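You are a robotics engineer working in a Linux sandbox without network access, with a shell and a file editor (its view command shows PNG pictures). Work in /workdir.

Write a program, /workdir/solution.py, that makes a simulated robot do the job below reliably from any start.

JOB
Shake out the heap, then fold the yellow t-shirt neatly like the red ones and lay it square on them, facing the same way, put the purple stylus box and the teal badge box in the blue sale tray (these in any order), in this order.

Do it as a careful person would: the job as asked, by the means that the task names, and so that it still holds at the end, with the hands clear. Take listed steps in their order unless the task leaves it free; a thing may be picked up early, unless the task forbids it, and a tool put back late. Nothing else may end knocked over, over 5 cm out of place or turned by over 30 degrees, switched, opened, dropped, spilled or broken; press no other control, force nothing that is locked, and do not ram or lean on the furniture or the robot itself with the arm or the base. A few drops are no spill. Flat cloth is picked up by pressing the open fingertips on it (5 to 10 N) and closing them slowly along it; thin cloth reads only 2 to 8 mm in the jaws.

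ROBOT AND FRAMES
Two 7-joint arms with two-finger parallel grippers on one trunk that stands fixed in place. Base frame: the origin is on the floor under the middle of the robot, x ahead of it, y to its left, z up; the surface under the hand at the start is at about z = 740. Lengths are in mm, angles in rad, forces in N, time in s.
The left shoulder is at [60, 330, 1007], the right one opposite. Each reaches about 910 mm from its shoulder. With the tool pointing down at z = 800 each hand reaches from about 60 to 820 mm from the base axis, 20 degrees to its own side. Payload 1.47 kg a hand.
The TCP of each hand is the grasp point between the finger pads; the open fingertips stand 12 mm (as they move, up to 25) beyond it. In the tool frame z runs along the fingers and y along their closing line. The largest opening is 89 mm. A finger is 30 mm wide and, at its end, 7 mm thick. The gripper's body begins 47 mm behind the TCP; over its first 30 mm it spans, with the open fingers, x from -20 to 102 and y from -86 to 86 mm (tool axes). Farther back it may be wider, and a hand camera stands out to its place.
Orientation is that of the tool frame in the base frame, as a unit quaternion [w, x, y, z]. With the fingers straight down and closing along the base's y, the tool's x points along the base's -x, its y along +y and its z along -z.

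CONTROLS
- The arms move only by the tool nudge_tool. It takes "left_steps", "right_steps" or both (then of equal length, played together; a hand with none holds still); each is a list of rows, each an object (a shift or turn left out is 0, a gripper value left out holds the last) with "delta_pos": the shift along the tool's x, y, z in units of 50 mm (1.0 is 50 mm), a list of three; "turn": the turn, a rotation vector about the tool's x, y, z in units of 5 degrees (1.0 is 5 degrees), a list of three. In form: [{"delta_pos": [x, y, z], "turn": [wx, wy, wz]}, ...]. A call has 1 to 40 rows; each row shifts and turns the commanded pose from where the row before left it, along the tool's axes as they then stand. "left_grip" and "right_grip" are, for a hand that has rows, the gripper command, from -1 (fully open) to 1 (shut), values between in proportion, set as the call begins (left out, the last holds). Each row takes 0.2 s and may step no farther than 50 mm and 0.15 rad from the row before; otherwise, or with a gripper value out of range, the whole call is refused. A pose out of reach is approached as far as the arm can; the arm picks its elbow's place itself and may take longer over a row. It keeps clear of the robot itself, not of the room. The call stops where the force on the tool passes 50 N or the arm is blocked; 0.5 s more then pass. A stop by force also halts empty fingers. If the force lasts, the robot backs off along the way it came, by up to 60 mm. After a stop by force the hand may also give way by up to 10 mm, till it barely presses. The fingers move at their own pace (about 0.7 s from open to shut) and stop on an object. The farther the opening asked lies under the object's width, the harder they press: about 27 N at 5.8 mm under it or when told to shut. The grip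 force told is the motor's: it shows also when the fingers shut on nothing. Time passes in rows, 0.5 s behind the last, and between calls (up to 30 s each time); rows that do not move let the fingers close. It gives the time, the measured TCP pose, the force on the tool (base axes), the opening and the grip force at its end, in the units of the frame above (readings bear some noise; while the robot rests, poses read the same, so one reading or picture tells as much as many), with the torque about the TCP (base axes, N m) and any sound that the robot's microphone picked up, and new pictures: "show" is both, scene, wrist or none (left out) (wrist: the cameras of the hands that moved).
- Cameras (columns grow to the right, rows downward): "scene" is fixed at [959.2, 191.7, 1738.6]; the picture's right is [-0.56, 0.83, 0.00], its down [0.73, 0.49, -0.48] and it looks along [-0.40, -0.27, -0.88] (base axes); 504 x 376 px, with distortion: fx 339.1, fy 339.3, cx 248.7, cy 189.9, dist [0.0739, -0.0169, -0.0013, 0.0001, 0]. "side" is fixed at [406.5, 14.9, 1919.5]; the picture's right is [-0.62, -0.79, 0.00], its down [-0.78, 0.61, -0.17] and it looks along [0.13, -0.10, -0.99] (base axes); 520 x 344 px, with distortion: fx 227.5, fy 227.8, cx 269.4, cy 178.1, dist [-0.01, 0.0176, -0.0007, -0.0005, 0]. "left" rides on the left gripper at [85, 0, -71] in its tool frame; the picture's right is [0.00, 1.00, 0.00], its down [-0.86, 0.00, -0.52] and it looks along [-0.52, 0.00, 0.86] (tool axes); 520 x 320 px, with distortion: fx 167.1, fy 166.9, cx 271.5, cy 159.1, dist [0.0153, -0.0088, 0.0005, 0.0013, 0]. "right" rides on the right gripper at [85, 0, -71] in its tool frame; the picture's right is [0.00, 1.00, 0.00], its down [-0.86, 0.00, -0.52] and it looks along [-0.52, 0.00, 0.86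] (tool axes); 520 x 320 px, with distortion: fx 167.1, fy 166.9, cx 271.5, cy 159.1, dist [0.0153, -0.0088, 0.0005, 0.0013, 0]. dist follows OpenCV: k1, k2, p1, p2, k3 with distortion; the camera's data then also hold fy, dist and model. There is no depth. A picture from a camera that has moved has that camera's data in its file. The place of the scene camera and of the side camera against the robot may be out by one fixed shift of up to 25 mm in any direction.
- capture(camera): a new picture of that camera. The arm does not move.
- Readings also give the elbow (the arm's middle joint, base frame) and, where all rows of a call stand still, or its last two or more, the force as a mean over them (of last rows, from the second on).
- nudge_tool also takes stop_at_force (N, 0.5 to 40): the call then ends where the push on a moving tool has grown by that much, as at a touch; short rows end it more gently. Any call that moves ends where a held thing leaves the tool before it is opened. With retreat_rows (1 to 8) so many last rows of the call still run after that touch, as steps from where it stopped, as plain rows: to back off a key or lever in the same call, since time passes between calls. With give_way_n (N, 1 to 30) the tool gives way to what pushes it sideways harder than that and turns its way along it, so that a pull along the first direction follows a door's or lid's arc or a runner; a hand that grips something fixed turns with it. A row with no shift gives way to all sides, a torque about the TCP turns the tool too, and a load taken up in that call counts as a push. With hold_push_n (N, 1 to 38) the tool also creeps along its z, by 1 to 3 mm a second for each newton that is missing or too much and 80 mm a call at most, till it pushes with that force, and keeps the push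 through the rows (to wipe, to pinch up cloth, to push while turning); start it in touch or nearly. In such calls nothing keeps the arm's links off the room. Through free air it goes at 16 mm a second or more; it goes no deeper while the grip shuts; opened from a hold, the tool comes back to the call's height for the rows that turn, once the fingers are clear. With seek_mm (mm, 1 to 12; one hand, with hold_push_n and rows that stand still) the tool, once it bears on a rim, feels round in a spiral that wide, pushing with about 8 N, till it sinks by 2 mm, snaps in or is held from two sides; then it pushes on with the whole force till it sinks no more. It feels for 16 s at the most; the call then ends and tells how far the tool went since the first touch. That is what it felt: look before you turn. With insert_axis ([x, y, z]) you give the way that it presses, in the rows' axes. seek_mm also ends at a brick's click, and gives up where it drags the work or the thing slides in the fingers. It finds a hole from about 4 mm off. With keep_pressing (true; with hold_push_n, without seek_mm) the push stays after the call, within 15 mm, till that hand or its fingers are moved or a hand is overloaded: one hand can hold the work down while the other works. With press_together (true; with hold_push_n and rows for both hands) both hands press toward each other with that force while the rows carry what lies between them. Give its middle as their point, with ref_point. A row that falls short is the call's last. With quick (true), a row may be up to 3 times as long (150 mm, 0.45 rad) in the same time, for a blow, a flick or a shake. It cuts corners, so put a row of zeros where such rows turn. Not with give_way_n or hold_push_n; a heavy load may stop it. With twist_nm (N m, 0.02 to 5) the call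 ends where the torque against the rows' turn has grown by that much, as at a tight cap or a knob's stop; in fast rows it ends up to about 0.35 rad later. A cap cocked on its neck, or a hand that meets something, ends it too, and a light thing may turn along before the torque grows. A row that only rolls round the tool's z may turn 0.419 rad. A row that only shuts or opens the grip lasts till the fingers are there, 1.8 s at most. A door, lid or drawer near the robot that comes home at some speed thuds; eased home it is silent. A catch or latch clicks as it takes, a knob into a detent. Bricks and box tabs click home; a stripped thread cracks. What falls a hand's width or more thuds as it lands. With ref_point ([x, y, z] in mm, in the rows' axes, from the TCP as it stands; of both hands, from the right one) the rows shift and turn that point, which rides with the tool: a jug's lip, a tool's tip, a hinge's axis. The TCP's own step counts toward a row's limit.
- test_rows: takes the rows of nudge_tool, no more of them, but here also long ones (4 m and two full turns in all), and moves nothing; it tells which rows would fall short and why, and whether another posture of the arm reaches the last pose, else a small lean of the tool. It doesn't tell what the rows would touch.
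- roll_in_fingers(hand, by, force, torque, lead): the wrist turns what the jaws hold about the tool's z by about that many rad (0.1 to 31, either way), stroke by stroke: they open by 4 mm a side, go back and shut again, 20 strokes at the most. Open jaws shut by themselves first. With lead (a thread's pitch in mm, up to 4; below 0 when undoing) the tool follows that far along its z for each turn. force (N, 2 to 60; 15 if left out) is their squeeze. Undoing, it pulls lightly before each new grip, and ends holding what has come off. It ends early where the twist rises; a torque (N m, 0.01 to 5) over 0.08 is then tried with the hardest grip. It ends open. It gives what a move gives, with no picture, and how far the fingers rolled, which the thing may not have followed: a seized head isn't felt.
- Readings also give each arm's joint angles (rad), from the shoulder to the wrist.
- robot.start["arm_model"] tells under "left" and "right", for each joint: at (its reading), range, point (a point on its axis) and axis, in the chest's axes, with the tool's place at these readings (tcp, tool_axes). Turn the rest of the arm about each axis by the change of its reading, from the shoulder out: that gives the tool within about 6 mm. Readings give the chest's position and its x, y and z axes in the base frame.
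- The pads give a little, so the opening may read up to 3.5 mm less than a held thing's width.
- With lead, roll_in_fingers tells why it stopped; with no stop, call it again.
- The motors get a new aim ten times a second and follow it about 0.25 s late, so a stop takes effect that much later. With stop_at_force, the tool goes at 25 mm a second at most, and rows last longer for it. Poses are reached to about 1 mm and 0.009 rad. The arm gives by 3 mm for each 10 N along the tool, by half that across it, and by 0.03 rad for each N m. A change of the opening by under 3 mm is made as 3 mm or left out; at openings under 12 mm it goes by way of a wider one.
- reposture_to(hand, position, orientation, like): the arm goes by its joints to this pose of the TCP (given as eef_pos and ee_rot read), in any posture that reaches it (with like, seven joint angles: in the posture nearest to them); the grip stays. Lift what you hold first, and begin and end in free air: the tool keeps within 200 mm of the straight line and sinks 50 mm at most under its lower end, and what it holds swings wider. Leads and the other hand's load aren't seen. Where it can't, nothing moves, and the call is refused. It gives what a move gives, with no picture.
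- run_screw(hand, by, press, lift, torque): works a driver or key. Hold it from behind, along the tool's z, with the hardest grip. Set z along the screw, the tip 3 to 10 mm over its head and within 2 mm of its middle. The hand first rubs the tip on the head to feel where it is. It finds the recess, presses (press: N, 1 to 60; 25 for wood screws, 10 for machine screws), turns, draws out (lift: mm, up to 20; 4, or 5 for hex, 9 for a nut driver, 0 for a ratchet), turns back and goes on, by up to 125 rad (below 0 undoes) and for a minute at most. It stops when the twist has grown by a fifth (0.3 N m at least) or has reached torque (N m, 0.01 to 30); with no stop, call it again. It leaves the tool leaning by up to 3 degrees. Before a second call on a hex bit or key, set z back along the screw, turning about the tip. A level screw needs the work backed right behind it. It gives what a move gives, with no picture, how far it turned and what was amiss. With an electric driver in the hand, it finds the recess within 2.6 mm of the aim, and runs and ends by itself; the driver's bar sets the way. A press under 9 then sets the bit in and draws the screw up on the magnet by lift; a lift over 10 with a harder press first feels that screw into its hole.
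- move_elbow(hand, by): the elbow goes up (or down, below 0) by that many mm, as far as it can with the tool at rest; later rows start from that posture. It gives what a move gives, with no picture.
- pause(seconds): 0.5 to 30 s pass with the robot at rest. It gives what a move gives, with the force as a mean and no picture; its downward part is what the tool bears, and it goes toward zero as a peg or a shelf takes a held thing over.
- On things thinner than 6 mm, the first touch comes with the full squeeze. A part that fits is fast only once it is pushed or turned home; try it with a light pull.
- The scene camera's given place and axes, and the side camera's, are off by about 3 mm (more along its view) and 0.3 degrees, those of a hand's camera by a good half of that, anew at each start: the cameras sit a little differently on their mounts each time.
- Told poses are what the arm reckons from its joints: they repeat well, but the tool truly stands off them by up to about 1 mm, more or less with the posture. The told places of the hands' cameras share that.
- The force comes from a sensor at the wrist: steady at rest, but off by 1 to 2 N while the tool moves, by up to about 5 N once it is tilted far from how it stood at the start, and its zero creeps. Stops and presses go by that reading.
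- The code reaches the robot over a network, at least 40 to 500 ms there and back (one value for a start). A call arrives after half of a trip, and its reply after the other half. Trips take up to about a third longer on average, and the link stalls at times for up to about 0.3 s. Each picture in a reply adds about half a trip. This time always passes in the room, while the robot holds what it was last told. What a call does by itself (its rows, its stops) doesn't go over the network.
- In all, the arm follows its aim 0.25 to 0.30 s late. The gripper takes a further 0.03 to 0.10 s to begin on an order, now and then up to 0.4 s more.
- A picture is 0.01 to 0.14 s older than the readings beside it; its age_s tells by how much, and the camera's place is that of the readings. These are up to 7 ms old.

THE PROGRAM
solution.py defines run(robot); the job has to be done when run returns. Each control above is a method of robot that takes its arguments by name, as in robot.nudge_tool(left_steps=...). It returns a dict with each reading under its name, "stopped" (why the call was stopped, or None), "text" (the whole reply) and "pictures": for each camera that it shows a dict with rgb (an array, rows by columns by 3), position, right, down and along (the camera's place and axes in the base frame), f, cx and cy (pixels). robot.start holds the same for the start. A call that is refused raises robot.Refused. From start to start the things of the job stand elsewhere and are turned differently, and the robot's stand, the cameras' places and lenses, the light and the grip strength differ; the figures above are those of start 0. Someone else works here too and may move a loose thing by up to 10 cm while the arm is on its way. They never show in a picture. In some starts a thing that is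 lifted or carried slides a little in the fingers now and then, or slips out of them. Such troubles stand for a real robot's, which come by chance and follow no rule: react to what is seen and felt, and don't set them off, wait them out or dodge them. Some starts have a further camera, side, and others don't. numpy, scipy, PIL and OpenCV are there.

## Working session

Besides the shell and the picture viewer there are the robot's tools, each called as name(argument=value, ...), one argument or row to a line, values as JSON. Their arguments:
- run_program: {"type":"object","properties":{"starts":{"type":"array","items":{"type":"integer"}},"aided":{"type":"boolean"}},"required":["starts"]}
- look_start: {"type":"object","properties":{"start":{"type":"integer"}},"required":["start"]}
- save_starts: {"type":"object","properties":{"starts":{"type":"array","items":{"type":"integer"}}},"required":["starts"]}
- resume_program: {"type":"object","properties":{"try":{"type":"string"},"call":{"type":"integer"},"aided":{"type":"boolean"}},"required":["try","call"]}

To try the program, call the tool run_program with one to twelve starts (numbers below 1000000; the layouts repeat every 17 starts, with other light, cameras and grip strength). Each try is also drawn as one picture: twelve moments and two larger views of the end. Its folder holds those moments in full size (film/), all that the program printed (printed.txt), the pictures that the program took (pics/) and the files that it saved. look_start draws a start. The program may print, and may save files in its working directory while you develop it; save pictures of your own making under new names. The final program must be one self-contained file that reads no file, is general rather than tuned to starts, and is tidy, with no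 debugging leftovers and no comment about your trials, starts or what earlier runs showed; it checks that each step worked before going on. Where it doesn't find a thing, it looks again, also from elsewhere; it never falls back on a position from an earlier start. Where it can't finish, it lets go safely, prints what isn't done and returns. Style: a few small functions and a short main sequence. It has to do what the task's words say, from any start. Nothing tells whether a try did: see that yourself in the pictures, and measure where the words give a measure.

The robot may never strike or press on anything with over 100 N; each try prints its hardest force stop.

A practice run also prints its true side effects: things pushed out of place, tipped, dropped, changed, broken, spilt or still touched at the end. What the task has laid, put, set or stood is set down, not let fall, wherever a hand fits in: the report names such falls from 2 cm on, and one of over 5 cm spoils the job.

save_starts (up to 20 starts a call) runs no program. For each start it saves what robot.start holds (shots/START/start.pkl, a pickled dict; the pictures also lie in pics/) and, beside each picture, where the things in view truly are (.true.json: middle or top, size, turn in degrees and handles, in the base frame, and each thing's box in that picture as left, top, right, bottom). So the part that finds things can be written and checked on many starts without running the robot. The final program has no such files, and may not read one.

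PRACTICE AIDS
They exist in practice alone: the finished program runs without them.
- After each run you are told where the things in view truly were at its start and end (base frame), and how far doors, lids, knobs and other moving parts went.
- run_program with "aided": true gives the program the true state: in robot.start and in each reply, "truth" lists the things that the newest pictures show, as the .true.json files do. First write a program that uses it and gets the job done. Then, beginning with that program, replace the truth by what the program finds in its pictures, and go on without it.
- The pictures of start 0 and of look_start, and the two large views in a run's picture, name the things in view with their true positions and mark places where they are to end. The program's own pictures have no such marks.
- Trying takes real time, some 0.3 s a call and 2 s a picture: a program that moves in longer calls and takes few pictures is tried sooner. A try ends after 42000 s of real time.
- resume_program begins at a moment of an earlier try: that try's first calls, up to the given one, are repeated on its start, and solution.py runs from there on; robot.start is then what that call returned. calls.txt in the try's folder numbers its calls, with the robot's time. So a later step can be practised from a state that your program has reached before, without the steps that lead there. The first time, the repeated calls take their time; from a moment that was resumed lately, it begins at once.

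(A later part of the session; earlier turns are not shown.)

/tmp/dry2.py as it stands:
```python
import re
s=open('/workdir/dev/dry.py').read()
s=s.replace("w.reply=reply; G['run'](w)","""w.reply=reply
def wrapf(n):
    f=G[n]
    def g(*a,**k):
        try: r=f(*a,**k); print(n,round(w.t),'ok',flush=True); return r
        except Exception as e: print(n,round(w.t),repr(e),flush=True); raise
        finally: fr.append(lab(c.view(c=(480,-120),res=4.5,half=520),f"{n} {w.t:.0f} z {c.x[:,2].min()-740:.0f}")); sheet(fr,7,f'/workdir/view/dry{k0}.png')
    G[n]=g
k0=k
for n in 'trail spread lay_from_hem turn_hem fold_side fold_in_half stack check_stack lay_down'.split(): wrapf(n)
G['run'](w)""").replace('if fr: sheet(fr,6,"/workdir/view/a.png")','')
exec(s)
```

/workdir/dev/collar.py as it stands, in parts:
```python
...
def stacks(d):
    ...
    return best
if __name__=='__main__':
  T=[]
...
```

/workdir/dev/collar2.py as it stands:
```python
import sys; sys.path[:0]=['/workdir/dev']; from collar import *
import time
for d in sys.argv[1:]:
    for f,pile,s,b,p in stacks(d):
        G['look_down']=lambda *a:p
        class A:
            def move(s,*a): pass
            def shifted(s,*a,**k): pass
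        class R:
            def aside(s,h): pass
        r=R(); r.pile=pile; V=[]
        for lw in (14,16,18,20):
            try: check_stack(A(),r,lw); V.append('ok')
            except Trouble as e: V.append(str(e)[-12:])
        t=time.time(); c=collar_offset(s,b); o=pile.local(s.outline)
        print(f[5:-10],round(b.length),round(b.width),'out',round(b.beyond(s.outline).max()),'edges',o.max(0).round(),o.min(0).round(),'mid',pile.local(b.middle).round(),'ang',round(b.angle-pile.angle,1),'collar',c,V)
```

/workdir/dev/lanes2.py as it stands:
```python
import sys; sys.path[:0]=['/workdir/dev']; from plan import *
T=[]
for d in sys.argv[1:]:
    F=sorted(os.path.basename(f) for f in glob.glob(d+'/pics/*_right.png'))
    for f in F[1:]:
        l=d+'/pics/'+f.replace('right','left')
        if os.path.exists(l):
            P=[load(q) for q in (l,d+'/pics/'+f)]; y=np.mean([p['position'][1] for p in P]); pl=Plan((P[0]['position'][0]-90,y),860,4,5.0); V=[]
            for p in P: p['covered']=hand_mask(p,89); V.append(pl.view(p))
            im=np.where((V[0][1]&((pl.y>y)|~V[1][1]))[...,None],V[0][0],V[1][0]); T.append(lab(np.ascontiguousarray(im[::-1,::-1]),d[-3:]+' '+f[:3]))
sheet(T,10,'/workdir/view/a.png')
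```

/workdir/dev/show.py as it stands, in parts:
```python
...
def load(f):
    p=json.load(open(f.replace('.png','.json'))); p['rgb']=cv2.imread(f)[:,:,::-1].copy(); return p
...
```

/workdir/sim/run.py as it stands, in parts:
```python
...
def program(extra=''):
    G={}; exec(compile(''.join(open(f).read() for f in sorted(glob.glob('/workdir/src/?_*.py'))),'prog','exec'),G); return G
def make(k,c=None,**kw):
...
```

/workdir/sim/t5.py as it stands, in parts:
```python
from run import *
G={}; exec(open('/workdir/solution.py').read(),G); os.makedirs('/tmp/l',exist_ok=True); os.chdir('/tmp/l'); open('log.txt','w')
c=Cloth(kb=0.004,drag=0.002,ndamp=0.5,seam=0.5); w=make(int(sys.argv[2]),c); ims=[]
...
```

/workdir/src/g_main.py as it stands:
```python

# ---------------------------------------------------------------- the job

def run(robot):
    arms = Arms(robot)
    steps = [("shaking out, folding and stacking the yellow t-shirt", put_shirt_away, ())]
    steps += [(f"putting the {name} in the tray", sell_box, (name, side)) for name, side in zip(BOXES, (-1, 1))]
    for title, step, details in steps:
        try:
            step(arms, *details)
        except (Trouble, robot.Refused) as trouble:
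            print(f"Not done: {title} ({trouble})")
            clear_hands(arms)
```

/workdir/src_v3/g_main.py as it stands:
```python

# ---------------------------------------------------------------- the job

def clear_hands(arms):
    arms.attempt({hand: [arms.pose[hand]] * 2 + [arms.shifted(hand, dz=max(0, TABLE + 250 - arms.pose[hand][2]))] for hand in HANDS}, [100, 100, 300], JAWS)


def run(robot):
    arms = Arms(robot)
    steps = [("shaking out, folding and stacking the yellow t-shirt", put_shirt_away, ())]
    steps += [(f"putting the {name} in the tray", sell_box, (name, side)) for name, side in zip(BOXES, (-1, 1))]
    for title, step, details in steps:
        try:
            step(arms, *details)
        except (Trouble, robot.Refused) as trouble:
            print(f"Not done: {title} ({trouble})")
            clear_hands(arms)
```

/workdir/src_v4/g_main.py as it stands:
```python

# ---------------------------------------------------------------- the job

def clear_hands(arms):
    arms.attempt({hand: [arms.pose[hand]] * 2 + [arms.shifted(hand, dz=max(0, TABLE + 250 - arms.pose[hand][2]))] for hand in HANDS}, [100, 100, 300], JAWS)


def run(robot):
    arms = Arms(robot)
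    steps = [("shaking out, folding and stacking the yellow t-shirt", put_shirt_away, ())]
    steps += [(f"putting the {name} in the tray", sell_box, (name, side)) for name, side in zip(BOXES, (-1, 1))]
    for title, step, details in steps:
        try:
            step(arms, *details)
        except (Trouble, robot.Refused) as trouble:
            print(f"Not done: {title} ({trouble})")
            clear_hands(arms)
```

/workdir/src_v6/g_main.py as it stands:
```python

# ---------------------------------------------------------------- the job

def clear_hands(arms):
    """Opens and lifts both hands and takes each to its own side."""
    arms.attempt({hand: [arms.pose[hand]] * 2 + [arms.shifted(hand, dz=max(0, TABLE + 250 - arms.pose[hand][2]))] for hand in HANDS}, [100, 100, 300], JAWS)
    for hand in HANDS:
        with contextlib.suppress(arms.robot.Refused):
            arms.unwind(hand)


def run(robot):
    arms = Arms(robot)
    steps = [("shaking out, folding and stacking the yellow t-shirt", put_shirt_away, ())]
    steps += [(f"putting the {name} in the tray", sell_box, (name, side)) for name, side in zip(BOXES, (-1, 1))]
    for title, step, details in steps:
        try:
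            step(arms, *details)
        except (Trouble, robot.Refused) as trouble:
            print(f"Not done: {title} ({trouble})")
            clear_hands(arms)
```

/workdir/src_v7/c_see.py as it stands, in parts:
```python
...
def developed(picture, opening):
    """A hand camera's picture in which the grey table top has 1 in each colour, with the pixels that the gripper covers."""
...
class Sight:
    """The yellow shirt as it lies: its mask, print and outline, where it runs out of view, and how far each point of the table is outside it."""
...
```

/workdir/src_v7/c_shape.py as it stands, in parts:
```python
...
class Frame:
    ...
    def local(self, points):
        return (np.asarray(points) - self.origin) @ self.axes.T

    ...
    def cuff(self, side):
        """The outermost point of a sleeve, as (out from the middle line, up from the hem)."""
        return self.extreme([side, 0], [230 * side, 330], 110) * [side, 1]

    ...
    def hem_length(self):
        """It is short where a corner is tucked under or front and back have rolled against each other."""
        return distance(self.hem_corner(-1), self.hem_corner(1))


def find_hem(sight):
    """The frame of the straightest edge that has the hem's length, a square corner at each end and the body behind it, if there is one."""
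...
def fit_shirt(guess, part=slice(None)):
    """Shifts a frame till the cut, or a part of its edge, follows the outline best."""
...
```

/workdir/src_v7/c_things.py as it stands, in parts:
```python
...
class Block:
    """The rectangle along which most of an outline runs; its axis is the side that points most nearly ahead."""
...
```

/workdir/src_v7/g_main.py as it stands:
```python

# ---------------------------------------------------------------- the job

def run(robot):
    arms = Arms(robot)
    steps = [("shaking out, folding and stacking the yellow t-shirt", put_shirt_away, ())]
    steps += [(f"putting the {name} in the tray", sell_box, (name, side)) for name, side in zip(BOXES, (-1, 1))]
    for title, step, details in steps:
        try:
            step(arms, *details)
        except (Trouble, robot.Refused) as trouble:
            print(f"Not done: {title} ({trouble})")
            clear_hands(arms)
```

View /workdir/view/dry3.png

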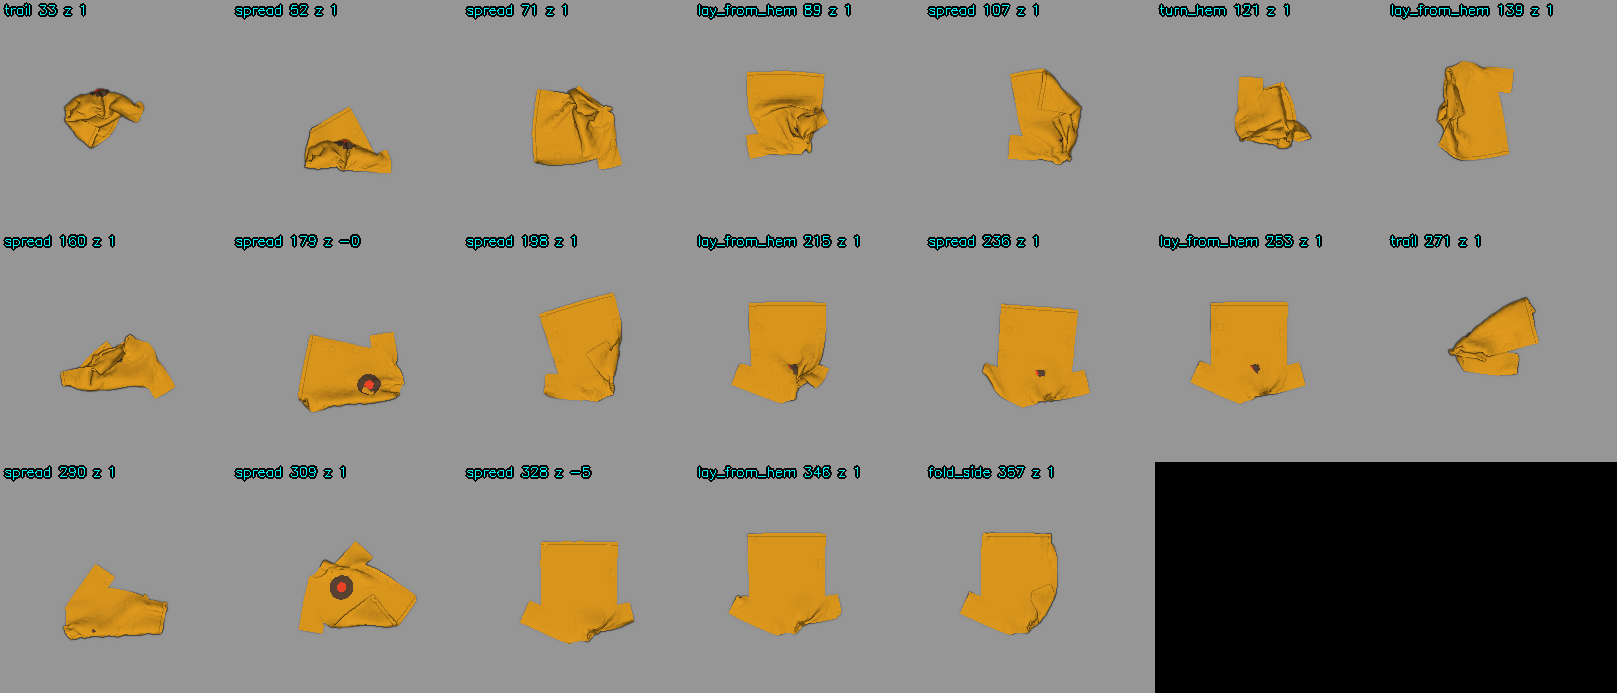

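```bash
cd /workdir; pkill -f dry2.py; cat src/?_*.py | diff - solution.py && python3 - <<'E'
import re
s=open('/workdir/solution.py').read()
for m in re.finditer(r'\n+(?=# -----)',s): print(len(m.group()),end=' ')
print(repr(s[-60:]))
E
python3 - <<'E'
import re,glob
for p in sorted(glob.glob('/workdir/src/?_*.py')):
    s=open(p).read().strip('\n')
    s=re.sub(r'\n+(?=# -----)','\n\n\n',s)
    open(p,'w').write(s+('\n' if p.endswith('g_main.py') else '\n\n\n'))
E
cat src/?_*.py > solution.py; python3 -c "
import solution,re
s=open('solution.py').read(); print([len(m.group()) for m in re.finditer(r'\n+(?=# -----)',s)], '\n\n\n\n' in s, len(s.splitlines()))"; diff <(grep -v '^$' dev/solution_v7.py) <(grep -v '^$' solution.py)
```

```text
3 3 3 4 2 3 3 3 4 3 't done: {title} ({trouble})")\n            clear_hands(arms)\n'
[3, 3, 3, 3, 3, 3, 3, 3, 3, 3] False 1073
22c22
< FOLDED_WIDTH, FOLDED_LENGTH = 207.0, 234.0
---
> FOLDED_WIDTH, FOLDED_LENGTH = 204.0, 234.0
521,522c521,522
<         """Whether the fingers can come down at points without meeting the pile or the tray."""
<         return np.minimum(self.pile.beyond(points), self.tray.beyond(points)) > 30
---
>         """Whether the fingers can come down at points without meeting the pile, the tray or the boxes that lie before it."""
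>         return (self.pile.beyond(points) > 30) & (np.asarray(points)[:, 1] < self.tray.middle[1] - 110)
641c641
<             if hopeful and hem and (before != "laid" or hem.face_up()):
---
>             if hopeful and hem and room.clear(hem.at([HEM, -HEM])).all() and (before != "laid" or hem.face_up()):
696c696
<     fold_side(arms, shirt, "right", FOLDED_WIDTH / 2 + 9)
---
>     fold_side(arms, shirt, "right", FOLDED_WIDTH / 2 + 10)
700c700
<     fold_side(arms, shirt, "left", np.clip(FOLDED_WIDTH - shirt.flank(1, 250, 420), 92, 112))
---
>     fold_side(arms, shirt, "left", np.clip(FOLDED_WIDTH - shirt.flank(1, 250, 420), 90, 110))
707,708c707,708
<     def station(block, ahead, height):
<         return {hand: tilted(block.at(ahead, inset * SIDE[hand]), height, block.angle - 90, 28 * (hand == "left")) for hand in HANDS}
---
>     def station(block, ahead, height, left=0):
>         return {hand: tilted(block.at(ahead, left + inset * SIDE[hand]), height, block.angle - 90, 28 * (hand == "left")) for hand in HANDS}
710c710
<     start, hang = pile.length / 2 + 14, FOLDED_LENGTH
---
>     start, left, hang = pile.length / 2 + 17, 5, FOLDED_LENGTH
713,714c713,714
<           + [station(pile, start, top)] * 3, [220, 250, 250, 300, 300, 300])
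<     carry(arms, [station(pile, start - hang * back, PILE_HEIGHT + hang * up) for back, up in ((0.0, 1.0), (0.37, 0.70), (0.70, 0.35), (0.88, 0.08))],
---
>           + [station(pile, start, top, left)] * 3, [220, 250, 250, 300, 300, 300])
>     carry(arms, [station(pile, start - hang * back, PILE_HEIGHT + hang * up, left) for back, up in ((0.0, 1.0), (0.37, 0.70), (0.70, 0.35), (0.88, 0.08))],
717,718c717,727
< def check_stack(arms, room):
<     """Looks whether the shirt is still square and face up, and its four edges are over those of the pile."""
---
> def collar_offset(sight, pack):
>     """How far the dark seam of the neckline lies from the middle of the folded shirt."""
>     shade = np.log(sight.views[0][0].sum(-1))
>     seam = np.clip(ndimage.gaussian_filter(shade, 2.5) - ndimage.gaussian_filter(shade, 0.5), -0.04, 0.04)
>     depth, breadth = toward(np.linspace(-72, 72, 40))[..., None]
>     def contrast(shift):
>         arc = pack.at(pack.length / 2 + shift[0] - 58 * depth, shift[1] + 62 * breadth)
>         return sight.plan.sample(seam, arc).mean() - abs(shift[1]) / 8000
>     return abs(max(itertools.product(range(-22, 23, 2), range(-50, 51, 2)), key=contrast)[1])
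> def check_stack(arms, room, leeway):
>     """Looks whether the shirt is square, face up with its collar in the middle, and has its four edges over those of the pile."""
722a732,733
>     if sight.ink.sum() < 400 or collar_offset(sight, pack) > leeway + 6:
>         raise Trouble("the shirt does not lie face up with its collar in the middle")
724c735,736
<     misses = np.array([outline.max(0), -outline.min(0)]) - [FOLDED_LENGTH / 2 + 4, FOLDED_WIDTH / 2 + 6]
---
>     edges = np.array([outline.max(0), -outline.min(0)]) - [FOLDED_LENGTH / 2 + 5, FOLDED_WIDTH / 2 + 5]
>     miss = max(np.abs(edges).max(), abs(pack.width - FOLDED_WIDTH))
726,728c738,739
<     askew = np.abs(misses).max() > 18 or abs(pack.angle - pile.angle) > 7 or ndimage.binary_erosion(bare, iterations=5).any()
<     if askew or sight.ink.sum() < 400:
<         raise Trouble("the shirt does not lie square and face up on the pile")
---
>     if miss > leeway or abs(pack.angle - pile.angle) > 7 or ndimage.binary_erosion(bare, iterations=5).any():
>         raise Trouble("the shirt does not lie square on the pile")
738c749
<             return check_stack(arms, room)
---
>             return check_stack(arms, room, 20 - 2 * tries_left)
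```

run_program(
  starts=[201,202,206,208,211,215],
  aided=false,
)

```text
start 201: the program ran to its end; ended at 702 s after 239 calls; force stops 0; side effects: none; picture: runs/022_start201/film.png
truly, at the start (base frame, mm): yellow t-shirt middle [775.0, -324.0, 775.0], its own corners (two of the hem, then the upper outer ends) [[700.0, -293.0, 742.0], [778.0, -302.0, 741.0], [756.0, -423.0, 741.0], [743.0, -235.0, 743.0]], the middle of its top edge [844.0, -405.0, 742.0], 17% lying open; purple stylus box middle [611.0, 453.0, 761.0], turned -81.0 degrees; sale tray top [730.0, 466.0, 753.0], turned -84.0 degrees; teal badge box middle [525.0, 542.0, 761.0], turned -69.0 degrees; folded red t-shirt middle [452.0, -320.0, 771.0], turned -87.0 degrees; folded red t-shirt middle [462.0, -325.0, 750.0], turned -90.0 degrees
truly, at the end (base frame, mm): yellow t-shirt middle [448.0, -316.0, 794.0], its own corners (two of the hem, then the upper outer ends) [[575.0, -222.0, 779.0], [579.0, -396.0, 782.0], [429.0, -370.0, 792.0], [436.0, -317.0, 786.0]], the middle of its top edge [565.0, -309.0, 786.0], 29% lying open; purple stylus box middle [732.0, 435.0, 765.0], turned 6.0 degrees; sale tray top [731.0, 466.0, 753.0], turned -84.0 degrees; teal badge box middle [721.0, 496.0, 767.0], turned -174.0 degrees; sale board middle [651.0, 458.0, 744.0], turned -84.0 degrees; blue sale tray middle [731.0, 466.0, 763.0], turned -84.0 degrees; folded red t-shirt middle [452.0, -320.0, 771.0], turned -87.0 degrees; folded red t-shirt middle [462.0, -325.0, 750.0], turned -90.0 degrees; green shorts middle [714.0, 714.0, 773.0], its own corners (two of the hem, then the upper outer ends) [[704.0, 668.0, 741.0], [834.0, 677.0, 741.0], [833.0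, 782.0, 746.0], [684.0, 807.0, 742.0]], the middle of its top edge [790.0, 734.0, 741.0], 18% lying open

start 202: the program ran to its end; ended at 698 s after 232 calls; force stops 0; side effects: none; picture: runs/022_start202/film.png
truly, at the start (base frame, mm): yellow t-shirt middle [751.0, -345.0, 775.0], its own corners (two of the hem, then the upper outer ends) [[675.0, -373.0, 742.0], [738.0, -326.0, 741.0], [805.0, -429.0, 741.0], [667.0, -302.0, 743.0]], the middle of its top edge [857.0, -357.0, 742.0], 18% lying open; purple stylus box middle [555.0, 480.0, 761.0], turned -87.0 degrees; sale tray top [675.0, 480.0, 753.0], turned -90.0 degrees; teal badge box middle [484.0, 519.0, 763.0], turned -109.0 degrees; sale board middle [595.0, 480.0, 744.0], turned -90.0 degrees; blue sale tray middle [675.0, 480.0, 763.0], turned -90.0 degrees
truly, at the end (base frame, mm): yellow t-shirt middle [414.0, -331.0, 795.0], its own corners (two of the hem, then the upper outer ends) [[533.0, -269.0, 784.0], [513.0, -428.0, 785.0], [447.0, -364.0, 788.0], [462.0, -304.0, 787.0]], the middle of its top edge [538.0, -335.0, 775.0], 29% lying open; purple stylus box middle [678.0, 450.0, 765.0], turned 1.0 degrees; sale tray top [676.0, 481.0, 753.0], turned -90.0 degrees; teal badge box middle [677.0, 515.0, 767.0], turned -180.0 degrees; sale board middle [595.0, 480.0, 744.0], turned -90.0 degrees; blue sale tray middle [676.0, 481.0, 763.0], turned -90.0 degrees; folded red t-shirt middle [412.0, -330.0, 771.0], turned -93.0 degrees; folded red t-shirt middle [421.0, -341.0, 750.0], turned -95.0 degrees; green shorts middle [664.0, 714.0, 773.0], its own corners (two of the hem, then the upper outer ends) [[654.0, 668.0, 741.0], [784.0, 677.0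, 741.0], [783.0, 782.0, 746.0], [634.0, 807.0, 742.0]], the middle of its top edge [740.0, 734.0, 741.0], 18% lying open
truly, parts that move: furnace filter door turns from 0 (shut) to 95 (open) degrees: -0 at the start, -0 to -0 on the way, -0 at the end

start 206: the program ran to its end; ended at 871 s after 296 calls; force stops 0; side effects: none; picture: runs/022_start206/film.png
truly, at the start (base frame, mm): yellow t-shirt middle [781.0, -376.0, 775.0], its own corners (two of the hem, then the upper outer ends) [[705.0, -348.0, 742.0], [783.0, -353.0, 741.0], [769.0, -475.0, 741.0], [744.0, -288.0, 743.0]], the middle of its top edge [855.0, -452.0, 742.0], 17% lying open; purple stylus box middle [603.0, 420.0, 761.0], turned -87.0 degrees; sale tray top [723.0, 420.0, 753.0], turned -90.0 degrees; teal badge box middle [523.0, 474.0, 763.0], turned -73.0 degrees; folded red t-shirt middle [462.0, -362.0, 771.0], turned -86.0 degrees; folded red t-shirt middle [475.0, -367.0, 750.0], turned -88.0 degrees
truly, at the end (base frame, mm): yellow t-shirt middle [464.0, -363.0, 796.0], its own corners (two of the hem, then the upper outer ends) [[575.0, -298.0, 788.0], [584.0, -428.0, 787.0], [490.0, -448.0, 794.0], [478.0, -348.0, 788.0]], the middle of its top edge [576.0, -356.0, 791.0], 27% lying open; purple stylus box middle [720.0, 394.0, 765.0], turned 0.0 degrees; sale tray top [723.0, 420.0, 753.0], turned -90.0 degrees; teal badge box middle [726.0, 454.0, 767.0], turned 0.0 degrees; sale board middle [643.0, 420.0, 744.0], turned -90.0 degrees; blue sale tray middle [723.0, 420.0, 763.0], turned -90.0 degrees; folded red t-shirt middle [462.0, -362.0, 771.0], turned -86.0 degrees; folded red t-shirt middle [475.0, -367.0, 750.0],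 turned -88.0 degrees; green shorts middle [714.0, 664.0, 773.0], its own corners (two of the hem, then the upper outer ends) [[704.0, 618.0, 741.0], [834.0, 627.0, 741.0], [833.0, 732.0, 746.0], [684.0, 757.0, 742.0]], the middle of its top edge [790.0, 684.0, 741.0], 18% lying open

start 208: the program ran to its end; ended at 430 s after 143 calls; force stops 0; side effects: none; picture: runs/022_start208/film.png
truly, at the start (base frame, mm): yellow t-shirt middle [675.0, -559.0, 775.0], its own corners (two of the hem, then the upper outer ends) [[595.0, -566.0, 742.0], [667.0, -537.0, 741.0], [706.0, -654.0, 741.0], [605.0, -495.0, 743.0]], the middle of its top edge [775.0, -597.0, 742.0], 17% lying open; purple stylus box middle [518.0, 279.0, 761.0], turned -88.0 degrees; sale tray top [638.0, 277.0, 753.0], turned -91.0 degrees; teal badge box middle [379.0, 303.0, 760.0], turned 151.0 degrees; folded red t-shirt middle [341.0, -504.0, 771.0], turned -88.0 degrees; folded red t-shirt middle [350.0, -511.0, 750.0], turned -91.0 degrees; sale board middle [558.0, 278.0, 744.0], turned -91.0 degrees
truly, at the end (base frame, mm): yellow t-shirt middle [341.0, -500.0, 794.0], its own corners (two of the hem, then the upper outer ends) [[444.0, -467.0, 787.0], [457.0, -540.0, 794.0], [342.0, -532.0, 789.0], [390.0, -502.0, 795.0]], the middle of its top edge [459.0, -499.0, 794.0], 27% lying open; purple stylus box middle [639.0, 249.0, 765.0], turned 179.0 degrees; sale tray top [638.0, 277.0, 753.0], turned -91.0 degrees; teal badge box middle [645.0, 315.0, 767.0], turned 180.0 degrees; sale board middle [558.0, 278.0, 744.0], turned -91.0 degrees; blue sale tray middle [638.0, 277.0, 763.0], turned -91.0 degrees; folded red t-shirt middle [341.0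, -504.0, 771.0], turned -88.0 degrees; folded red t-shirt middle [350.0, -511.0, 750.0], turned -91.0 degrees; green shorts middle [614.0, 514.0, 773.0], its own corners (two of the hem, then the upper outer ends) [[604.0, 468.0, 741.0], [734.0, 477.0, 741.0], [733.0, 582.0, 746.0], [584.0, 607.0, 742.0]], the middle of its top edge [690.0, 534.0, 741.0], 18% lying open

start 211: the program ran to its end; ended at 978 s after 339 calls; force stops 0; side effects: none; picture: runs/022_start211/film.png
truly, at the start (base frame, mm): yellow t-shirt middle [777.0, -361.0, 775.0], its own corners (two of the hem, then the upper outer ends) [[697.0, -354.0, 742.0], [773.0, -338.0, 741.0], [790.0, -460.0, 741.0], [719.0, -286.0, 743.0]], the middle of its top edge [868.0, -417.0, 742.0], 17% lying open; purple stylus box middle [601.0, 428.0, 761.0], turned -92.0 degrees; sale tray top [720.0, 419.0, 753.0], turned -95.0 degrees; teal badge box middle [513.0, 463.0, 763.0], turned 56.0 degrees
truly, at the end (base frame, mm): yellow t-shirt middle [516.0, -16.0, 748.0], its own corners (two of the hem, then the upper outer ends) [[765.0, 30.0, 750.0], [763.0, -59.0, 751.0], [440.0, -37.0, 767.0], [436.0, 41.0, 759.0]], the middle of its top edge [300.0, 0.0, 742.0], 50% lying open; purple stylus box middle [721.0, 385.0, 765.0], turned -5.0 degrees; sale tray top [720.0, 419.0, 753.0], turned -95.0 degrees; teal badge box middle [722.0, 454.0, 767.0], turned -5.0 degrees; folded red t-shirt middle [461.0, -392.0, 771.0], turned -85.0 degrees; sale board middle [641.0, 425.0, 744.0], turned -95.0 degrees; blue sale tray middle [720.0, 419.0, 763.0], turned -95.0 degrees; folded red t-shirt middle [475.0, -396.0, 750.0], turned -88.0 degrees; green shorts middle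 [714.0, 664.0, 773.0], its own corners (two of the hem, then the upper outer ends) [[704.0, 618.0, 741.0], [834.0, 627.0, 741.0], [833.0, 732.0, 746.0], [684.0, 757.0, 742.0]], the middle of its top edge [790.0, 684.0, 741.0], 18% lying open
truly, parts that move: furnace filter door turns from 0 (shut) to 95 (open) degrees: -0 at the start, -0 to -0 on the way, -0 at the end
Not done: shaking out, folding and stacking the yellow t-shirt (the shirt is not square after folding its sides)

start 215: the program ran to its end; ended at 242 s after 79 calls; force stops 0; side effects: none; picture: runs/022_start215/film.png
truly, at the start (base frame, mm): yellow t-shirt middle [695.0, -541.0, 775.0], its own corners (two of the hem, then the upper outer ends) [[617.0, -564.0, 742.0], [683.0, -521.0, 741.0], [744.0, -627.0, 741.0], [613.0, -493.0, 743.0]], the middle of its top edge [800.0, -558.0, 742.0], 18% lying open; purple stylus box middle [513.0, 270.0, 761.0], turned -90.0 degrees; sale tray top [633.0, 264.0, 753.0], turned -93.0 degrees; teal badge box middle [443.0, 274.0, 763.0], turned -90.0 degrees; sale board middle [553.0, 268.0, 744.0], turned -93.0 degrees; blue sale tray middle [633.0, 264.0, 763.0], turned -93.0 degrees
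truly, at the end (base frame, mm): yellow t-shirt middle [352.0, -545.0, 793.0], its own corners (two of the hem, then the upper outer ends) [[476.0, -466.0, 787.0], [472.0, -603.0, 793.0], [372.0, -592.0, 789.0], [366.0, -517.0, 793.0]], the middle of its top edge [470.0, -564.0, 792.0], 29% lying open; purple stylus box middle [635.0, 238.0, 765.0], turned 177.0 degrees; sale tray top [635.0, 264.0, 753.0], turned -93.0 degrees; teal badge box middle [639.0, 301.0, 767.0], turned -4.0 degrees; sale board middle [553.0, 268.0, 744.0], turned -93.0 degrees; blue sale tray middle [635.0, 264.0, 763.0], turned -93.0 degrees; folded red t-shirt middle [344.0, -543.0, 771.0], turned -90.0 degrees; folded red t-shirt middle [353.0, -552.0, 750.0], turned -93.0 degrees; green shorts middle [614.0, 514.0, 773.0], its own corners (two of the hem, then the upper outer ends) [[604.0, 468.0, 741.0], [734.0, 477.0, 741.0], [733.0, 582.0, 746.0], [584.0, 607.0, 742.0]], the middle of its top edge [690.0, 534.0, 741.0], 18% lying open
truly, parts that move: furnace filter door turns from 0 (shut) to 95 (open) degrees: -0 at the start, -0 to -0 on the way, -0 at the end
```

```bash
cd /workdir; python3 dev/collar2.py runs/022*; python3 dev/collar.py runs/022* >/dev/null; cp view/a.png /tmp/c22.png; python3 dev/lanes2.py runs/022_start211
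```

```text
022_start201/pics/068 223 221 out 10 edges [117. 120.] [-117. -110.] mid [-4.  3.] ang -0.1 collar 10 [' on the pile', ' on the pile', 'ok', 'ok']
022_start201/pics/162 224 217 out 9 edges [124. 126.] [-112. -103.] mid [2. 9.] ang 0.5 collar 2 [' on the pile', ' on the pile', ' on the pile', 'ok']
022_start201/pics/262 222 219 out 11 edges [120. 115.] [-115. -111.] mid [-1.  4.] ang -1.7 collar 4 [' on the pile', 'ok', 'ok', 'ok']
022_start202/pics/099 218 236 out 10 edges [117. 132.] [-110. -118.] mid [1. 2.] ang 1.6 collar 12 [' on the pile', ' on the pile', ' on the pile', ' on the pile']
022_start202/pics/203 225 225 out 9 edges [125. 122.] [-109. -115.] mid [ 5. -1.] ang 0.9 collar 8 [' on the pile', ' on the pile', ' on the pile', ' on the pile']
022_start202/pics/256 225 213 out 11 edges [123. 111.] [-113. -116.] mid [ 4. -0.] ang -6.1 collar 14 ['ok', 'ok', 'ok', 'ok']
022_start206/pics/092 167 309 out 113 edges [178. 132.] [-108. -302.] mid [ 30. -34.] ang 14.2 collar 20 [' on the pile', ' on the pile', ' on the pile', ' on the pile']
022_start206/pics/248 221 228 out 13 edges [125. 128.] [-110. -121.] mid [2. 3.] ang 2.3 collar 20 [' on the pile', ' on the pile', ' on the pile', ' on the pile']
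022_start206/pics/322 222 216 out 9 edges [123. 115.] [-111. -112.] mid [3. 1.] ang 0.2 collar 2 ['ok', 'ok', 'ok', 'ok']
022_start208/pics/155 227 212 out 7 edges [122. 111.] [-114. -106.] mid [2. 2.] ang -0.5 collar 8 ['ok', 'ok', 'ok', 'ok']
022_start211/pics/099 224 225 out 11 edges [120. 120.] [-116. -124.] mid [-0.  2.] ang -2.0 collar 0 [' on the pile', ' on the pile', ' on the pile', ' on the pile']
022_start211/pics/197 223 225 out 11 edges [121. 116.] [-118. -116.] mid [-3.  1.] ang -1.7 collar 2 [' on the pile', ' on the pile', ' on the pile', ' on the pile']
022_start211/pics/293 225 220 out 14 edges [117. 108.] [-122. -125.] mid [-7. -3.] ang -4.9 collar 14 [' on the pile', ' on the pile', ' on the pile', 'ok']
022_start215/pics/078 230 216 out 8 edges [131. 111.] [-109. -113.] mid [ 9. -2.] ang -0.4 collar 16 ['ok', 'ok', 'ok', 'ok']
```

View /tmp/c22.png

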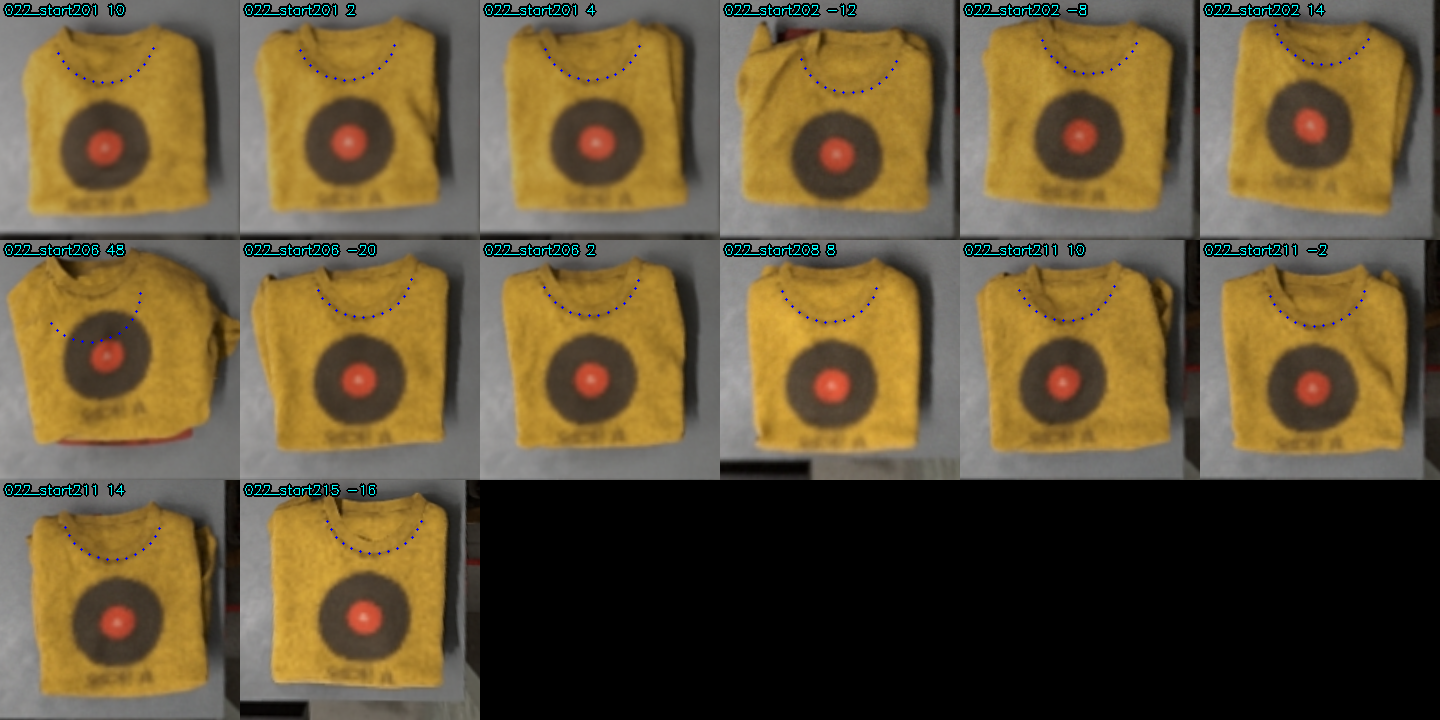

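View /workdir/view/a.png

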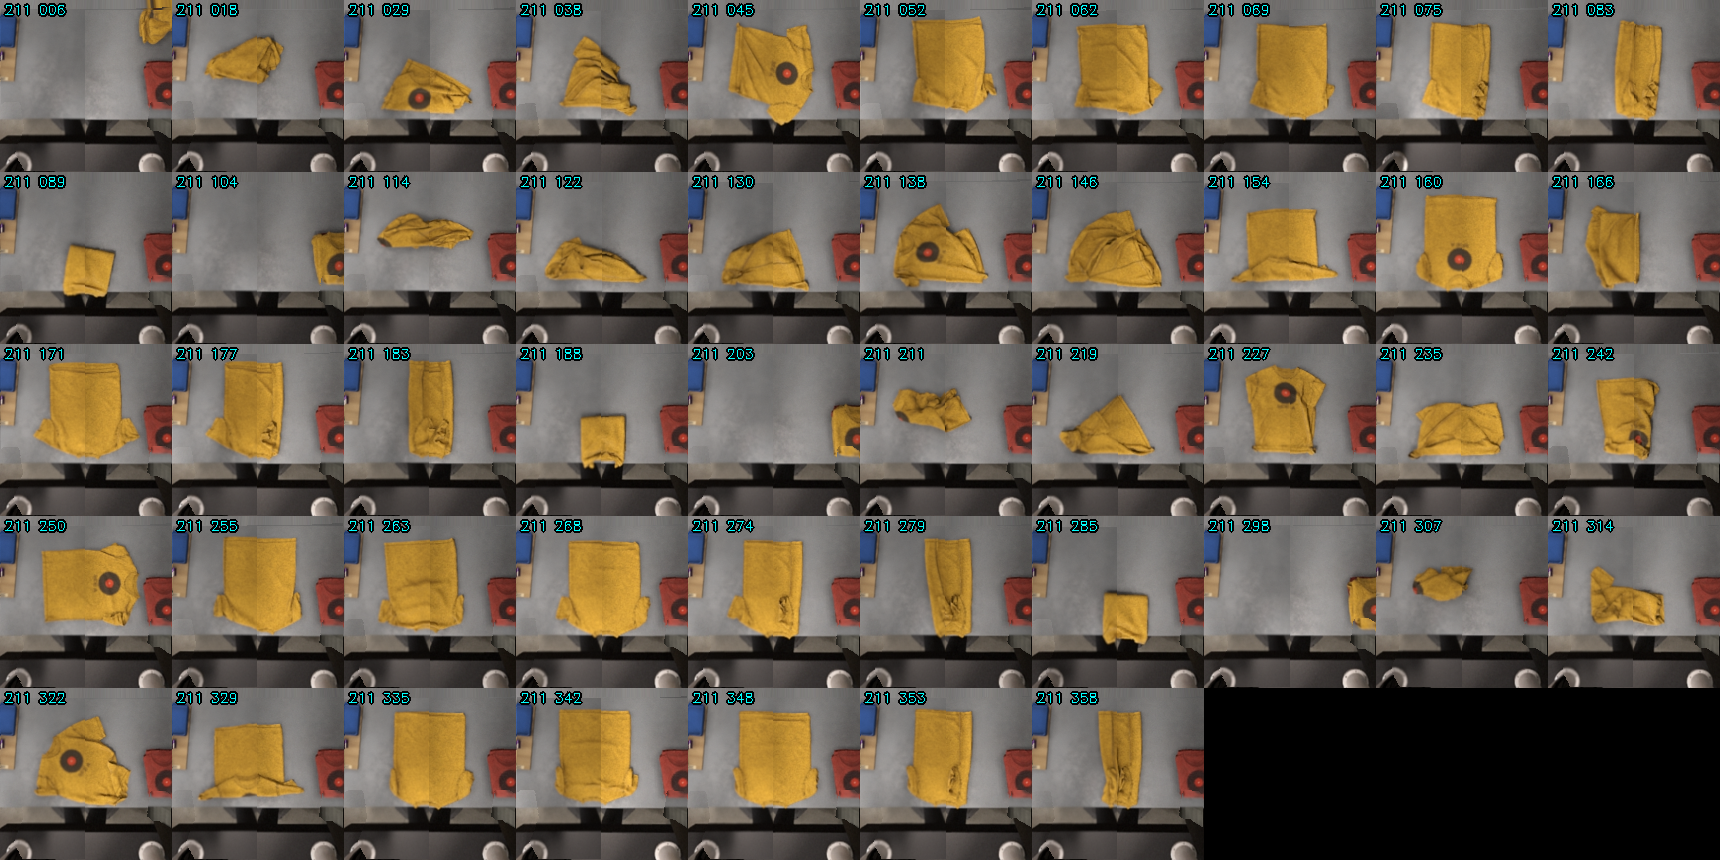

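```bash
cd /workdir; f=$(ls shots/0/pics/*scene*.true.json shots/*/pics/*scene*.true.json 2>/dev/null | head -1); echo $f; python3 -c "
import json,sys,glob
for f in sorted(glob.glob('shots/*/pics/*.true.json'))[:400:37]:
    T=json.load(open(f)); T=T if isinstance(T,list) else T.get('things',T)
    for t in T:
        if 'red t' in str(t.get('name')): print(f,{k:v for k,v in t.items()})
" | cut -c1-330 | head -14; python3 -c "
import json,glob
f=sorted(glob.glob('shots/*/pics/*scene*.true.json'))[0]
T=json.load(open(f)); T=T if isinstance(T,list) else T.get('things',T)
print([t for t in T if 'yellow' in str(t.get('name'))])"; ls runs/020_start37 runs/022_start208 runs/022_start208/pics | head -30; tail -5 runs/020_start37/log.txt | cut -c1-900
```

```text
shots/0/pics/000_scene.true.json
shots/0/pics/000_left.true.json {'name': 'folded red t-shirt', 'centre': [406.0, -524.0, 771.0], 'size': [215.0, 244.0, 21.0], 'yaw': -91.0, 'tilt': 0, 'foot_top_z': [761.0, 781.0], 'box': [-33, 52, 77, 158]}
shots/106/pics/000_right.true.json {'name': 'folded red t-shirt', 'centre': [341.0, -504.0, 771.0], 'size': [215.0, 244.0, 21.0], 'yaw': -88.0, 'tilt': 0, 'foot_top_z': [761.0, 781.0], 'box': [28, -47, 216, 120]}
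shots/106/pics/000_right.true.json {'name': 'folded red t-shirt', 'centre': [350.0, -511.0, 750.0], 'size': [215.0, 244.0, 21.0], 'yaw': -91.0, 'tilt': 0, 'foot_top_z': [738.0, 762.0], 'box': [144, -45, 216, 118]}
shots/114/pics/000_scene.true.json {'name': 'folded red t-shirt', 'centre': [407.0, -409.0, 771.0], 'size': [215.0, 244.0, 21.0], 'yaw': -87.0, 'tilt': 0, 'foot_top_z': [761.0, 781.0], 'box': [174, 104, 234, 144]}
shots/114/pics/000_scene.true.json {'name': 'folded red t-shirt', 'centre': [419.0, -415.0, 750.0], 'size': [215.0, 244.0, 21.0], 'yaw': -89.0, 'tilt': 0, 'foot_top_z': [738.0, 762.0], 'box': [173, 123, 232, 147]}
shots/2/pics/000_side.true.json {'name': 'folded red t-shirt', 'centre': [462.0, -362.0, 771.0], 'size': [215.0, 244.0, 21.0], 'yaw': -86.0, 'tilt': 0, 'foot_top_z': [761.0, 781.0], 'box': [321, 127, 382, 185]}
shots/2/pics/000_side.true.json {'name': 'folded red t-shirt', 'centre': [475.0, -367.0, 750.0], 'size': [215.0, 244.0, 21.0], 'yaw': -88.0, 'tilt': 0, 'foot_top_z': [738.0, 762.0], 'box': [320, 127, 350, 183]}
[{'name': 'yellow t-shirt', 'centre': [711.0, -528.0, 775.0], 'corners': [[737.0, -439.0, 752.0], [605.0, -456.0, 744.0], [719.0, -641.0, 743.0], [812.0, -595.0, 747.0]], 'top_z': 867.0, 'own_corners': [[631.0, -521.0, 742.0], [707.0, -505.0, 741.0], [724.0, -627.0, 741.0], [653.0, -453.0, 743.0]], 'lies_open': 0.17, 'neck': [802.0, -584.0, 742.0], 'box': [77, 146, 153, 198]}]
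runs/020_start37:
calls.txt
film
film.png
log.txt
pics
printed.txt
solution.py

runs/022_start208:
calls.txt
film
film.png
pics
printed.txt
solution.py

runs/022_start208/pics:
000_left.json
000_left.png
000_right.json
000_right.png
000_scene.json
000_scene.png
000_side.json
000_side.png
004_right.json
004_right.png
005_right.json
005_right.png
      {'centre': [349,-541,794],'corners': [[260,-431,799],[230,-629,809],[453,-654,779],[496,-477,783]],'top_z': 818,'own_corners': [[496,-477,783],[456,-644,775],[368,-556,787],[403,-504,801]],'lies_open': 0.28,'neck': [470,-547,789]}
75 09:21 photograph<check_stack r7 t=227.6 real=10 R[596,-502,817] F[0,-1,0] w88.9
      {'centre': [349,-541,794],'corners': [[260,-431,799],[230,-629,809],[453,-654,779],[496,-477,783]],'top_z': 818,'own_corners': [[496,-477,783],[456,-644,775],[368,-556,787],[403,-504,801]],'lies_open': 0.28,'neck': [470,-547,789]}
76 09:22 check_stack<put_shirt_away r2 t=228.7 real=6 R[597,-500,1016] F[0,0,-1] w88.9
      {'centre': [349,-541,794],'corners': [[260,-431,799],[230,-629,809],[453,-654,779],[496,-477,783]],'top_z': 818,'own_corners': [[496,-477,783],[456,-644,775],[368,-556,787],[403,-504,801]],'lies_open': 0.28,'neck': [470,-547,789]}
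```

```bash
cd /workdir; cat > dev/passes.py <<'E'
import sys; sys.path[:0]=['/workdir/dev']; from collar import *
import pickle
def passes(d):
    F=sorted(os.path.basename(f) for f in glob.glob(d+'/pics/*_right.png')); both=[f for f in F if os.path.exists(d+'/pics/'+f.replace('right','left'))]
    for f,pile,s,b,p in stacks(d):
        L=[q for q in both if q<os.path.basename(f)][-4:]; S=[]
        for q,h in zip(L,(4,4,8,12)):
            S.append(Sight([developed(load(d+'/pics/'+x),89) for x in (q.replace('right','left'),q)],[560,0],1000,h))
        yield f,L,S,pile,s,b,p
def widths(o,b,fr):
    q=b.local(o); out=[]
    for x in fr:
        m=np.abs(q[:,0]-x)<14; l=q[m&(q[:,1]>0),1]; r=q[m&(q[:,1]<0),1]
        out.append(round(np.median(l)-np.median(r)) if len(l) and len(r) else 0)
    return out
if __name__=='__main__':
  T=[]
  for d in sys.argv[1:]:
    for f,L,S,pile,s,b,p in passes(d):
        try:
            h=find_hem(S[0]); sh=fit_shirt(h); st=Block(S[2].outline); pk=Block(S[3].outline)
        except Exception as e: print(f,e); continue
        print(f[5:17],f[-13:-10],'x0',round(sh.origin[0]),'cuffs',round(sh.cuff(1)[0]),round(sh.cuff(-1)[0]),'hem',round(sh.hem_length()),'| strip',round(st.length),round(st.width),widths(S[2].outline,st,(-170,-120,-50,20,100,190)),'| half',round(pk.length),round(pk.width),widths(S[3].outline,pk,(-80,0,80)),'| pile',round(b.length),round(b.width),widths(s.outline,b,(70,0,-80)))
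E
python3 dev/passes.py runs/02[012]*
```

```text
020_start35/ 123 x0 736 cuffs 214 211 hem 336 | strip 459 188 [194, 185, 187, 190, 190, 183] | half 242 196 [191, 197, 198] | pile 227 202 [206, 204, 188]
020_start37/ 100 x0 700 cuffs 197 266 hem 338 | strip 467 201 [178, 185, 197, 205, 204, 196] | half 253 203 [204, 203, 202] | pile 228 208 [212, 208, 195]
020_start38/ 120 x0 676 cuffs 222 218 hem 340 | strip 466 206 [199, 200, 204, 210, 208, 203] | half 248 206 [194, 208, 208] | pile 229 206 [210, 208, 197]
020_start46/ 067 x0 741 cuffs 207 215 hem 338 | strip 460 202 [190, 190, 198, 206, 206, 196] | half 242 203 [197, 204, 208] | pile 221 222 [232, 222, 205]
020_start50/ 068 x0 737 cuffs 216 202 hem 330 | strip 463 210 [194, 188, 202, 212, 214, 209] | half 253 211 [202, 212, 212] | pile 228 212 [222, 212, 200]
021_start200 107 x0 770 cuffs 213 221 hem 332 | strip 469 207 [213, 208, 208, 208, 202, 192] | half 231 219 [205, 219, 217] | pile 230 224 [236, 229, 212]
021_start200 194 x0 763 cuffs 249 225 hem 344 | strip 464 210 [226, 216, 210, 208, 202, 190] | half 241 220 [210, 220, 218] | pile 227 240 [250, 242, 210]
021_start200 270 x0 758 cuffs 248 218 hem 336 | strip 468 204 [217, 212, 206, 204, 196, 184] | half 226 211 [207, 212, 207] | pile 223 216 [226, 218, 200]
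021_start204 123 x0 740 cuffs 215 257 hem 336 | strip 465 216 [208, 208, 212, 222, 220, 209] | half 238 219 [213, 219, 223] | pile 226 216 [219, 216, 213]
021_start205 068 x0 728 cuffs 217 218 hem 342 | strip 465 198 [212, 202, 199, 200, 190, 178] | half 240 204 [204, 204, 200] | pile 230 210 [212, 211, 196]
021_start207 099 x0 712 cuffs 207 210 hem 336 | strip 456 213 [181, 190, 200, 217, 220, 212] | half 230 219 [214, 226, 216] | pile 225 215 [212, 216, 211]
021_start210 117 x0 755 cuffs 216 246 hem 336 | strip 466 206 [214, 211, 208, 207, 201, 189] | half 242 214 [196, 212, 216] | pile 233 216 [216, 218, 208]
021_start213 120 x0 742 cuffs 221 210 hem 336 | strip 457 199 [209, 199, 202, 202, 195, 186] | half 237 205 [189, 202, 212] | pile 226 210 [214, 212, 204]
022_start201 068 x0 755 cuffs 202 203 hem 340 | strip 458 202 [194, 190, 198, 208, 202, 194] | half 221 210 [195, 209, 215] | pile 223 221 [219, 221, 220]
022_start201 162 x0 760 cuffs 223 206 hem 336 | strip 454 196 [190, 184, 192, 199, 202, 192] | half 228 208 [195, 207, 211] | pile 224 217 [223, 216, 211]
022_start201 262 x0 762 cuffs 215 215 hem 332 | strip 467 205 [202, 207, 210, 207, 196, 178] | half 233 204 [124, 204, 213] | pile 222 219 [222, 220, 213]
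022_start202 099 x0 753 cuffs 227 215 hem 326 | strip 451 220 [222, 223, 221, 222, 213, 194] | half 231 227 [200, 228, 233] | pile 218 236 [234, 235, 232]
022_start202 203 x0 751 cuffs 207 223 hem 338 | strip 452 208 [191, 186, 198, 211, 217, 210] | half 229 222 [211, 220, 224] | pile 225 225 [235, 224, 217]
022_start202 256 x0 746 cuffs 219 215 hem 342 | strip 461 195 [198, 194, 198, 198, 192, 186] | half 232 205 [205, 200, 209] | pile 225 213 [215, 213, 203]
022_start206 092 x0 763 cuffs 200 224 hem 338 | strip 451 200 [189, 171, 178, 198, 209, 206] | half 233 218 [206, 220, 224] | pile 167 309 [309, 293, 311]
022_start206 248 x0 761 cuffs 209 220 hem 334 | strip 460 208 [214, 206, 210, 210, 206, 194] | half 242 213 [206, 213, 210] | pile 221 228 [245, 229, 207]
022_start206 322 x0 767 cuffs 206 218 hem 330 | strip 464 204 [207, 206, 204, 206, 198, 186] | half 237 208 [193, 210, 210] | pile 222 216 [219, 219, 208]
022_start208 155 x0 674 cuffs 239 214 hem 340 | strip 468 202 [212, 206, 204, 202, 194, 182] | half 246 206 [178, 209, 203] | pile 227 212 [214, 212, 200]
022_start211 099 x0 758 cuffs 210 209 hem 338 | strip 454 210 [200, 203, 209, 214, 215, 203] | half 228 223 [219, 222, 225] | pile 224 225 [241, 225, 220]
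022_start211 197 x0 786 cuffs 262 257 hem 330 | strip 462 209 [207, 208, 210, 208, 208, 198] | half 227 216 [213, 218, 220] | pile 223 225 [229, 225, 209]
022_start211 293 x0 756 cuffs 222 243 hem 334 | strip 469 209 [183, 189, 198, 213, 220, 221] | half 237 218 [218, 218, 213] | pile 225 220 [230, 220, 206]
022_start215 078 x0 678 cuffs 224 206 hem 346 | strip 462 212 [208, 200, 206, 216, 216, 206] | half 246 212 [204, 209, 216] | pile 230 216 [222, 216, 212]
```

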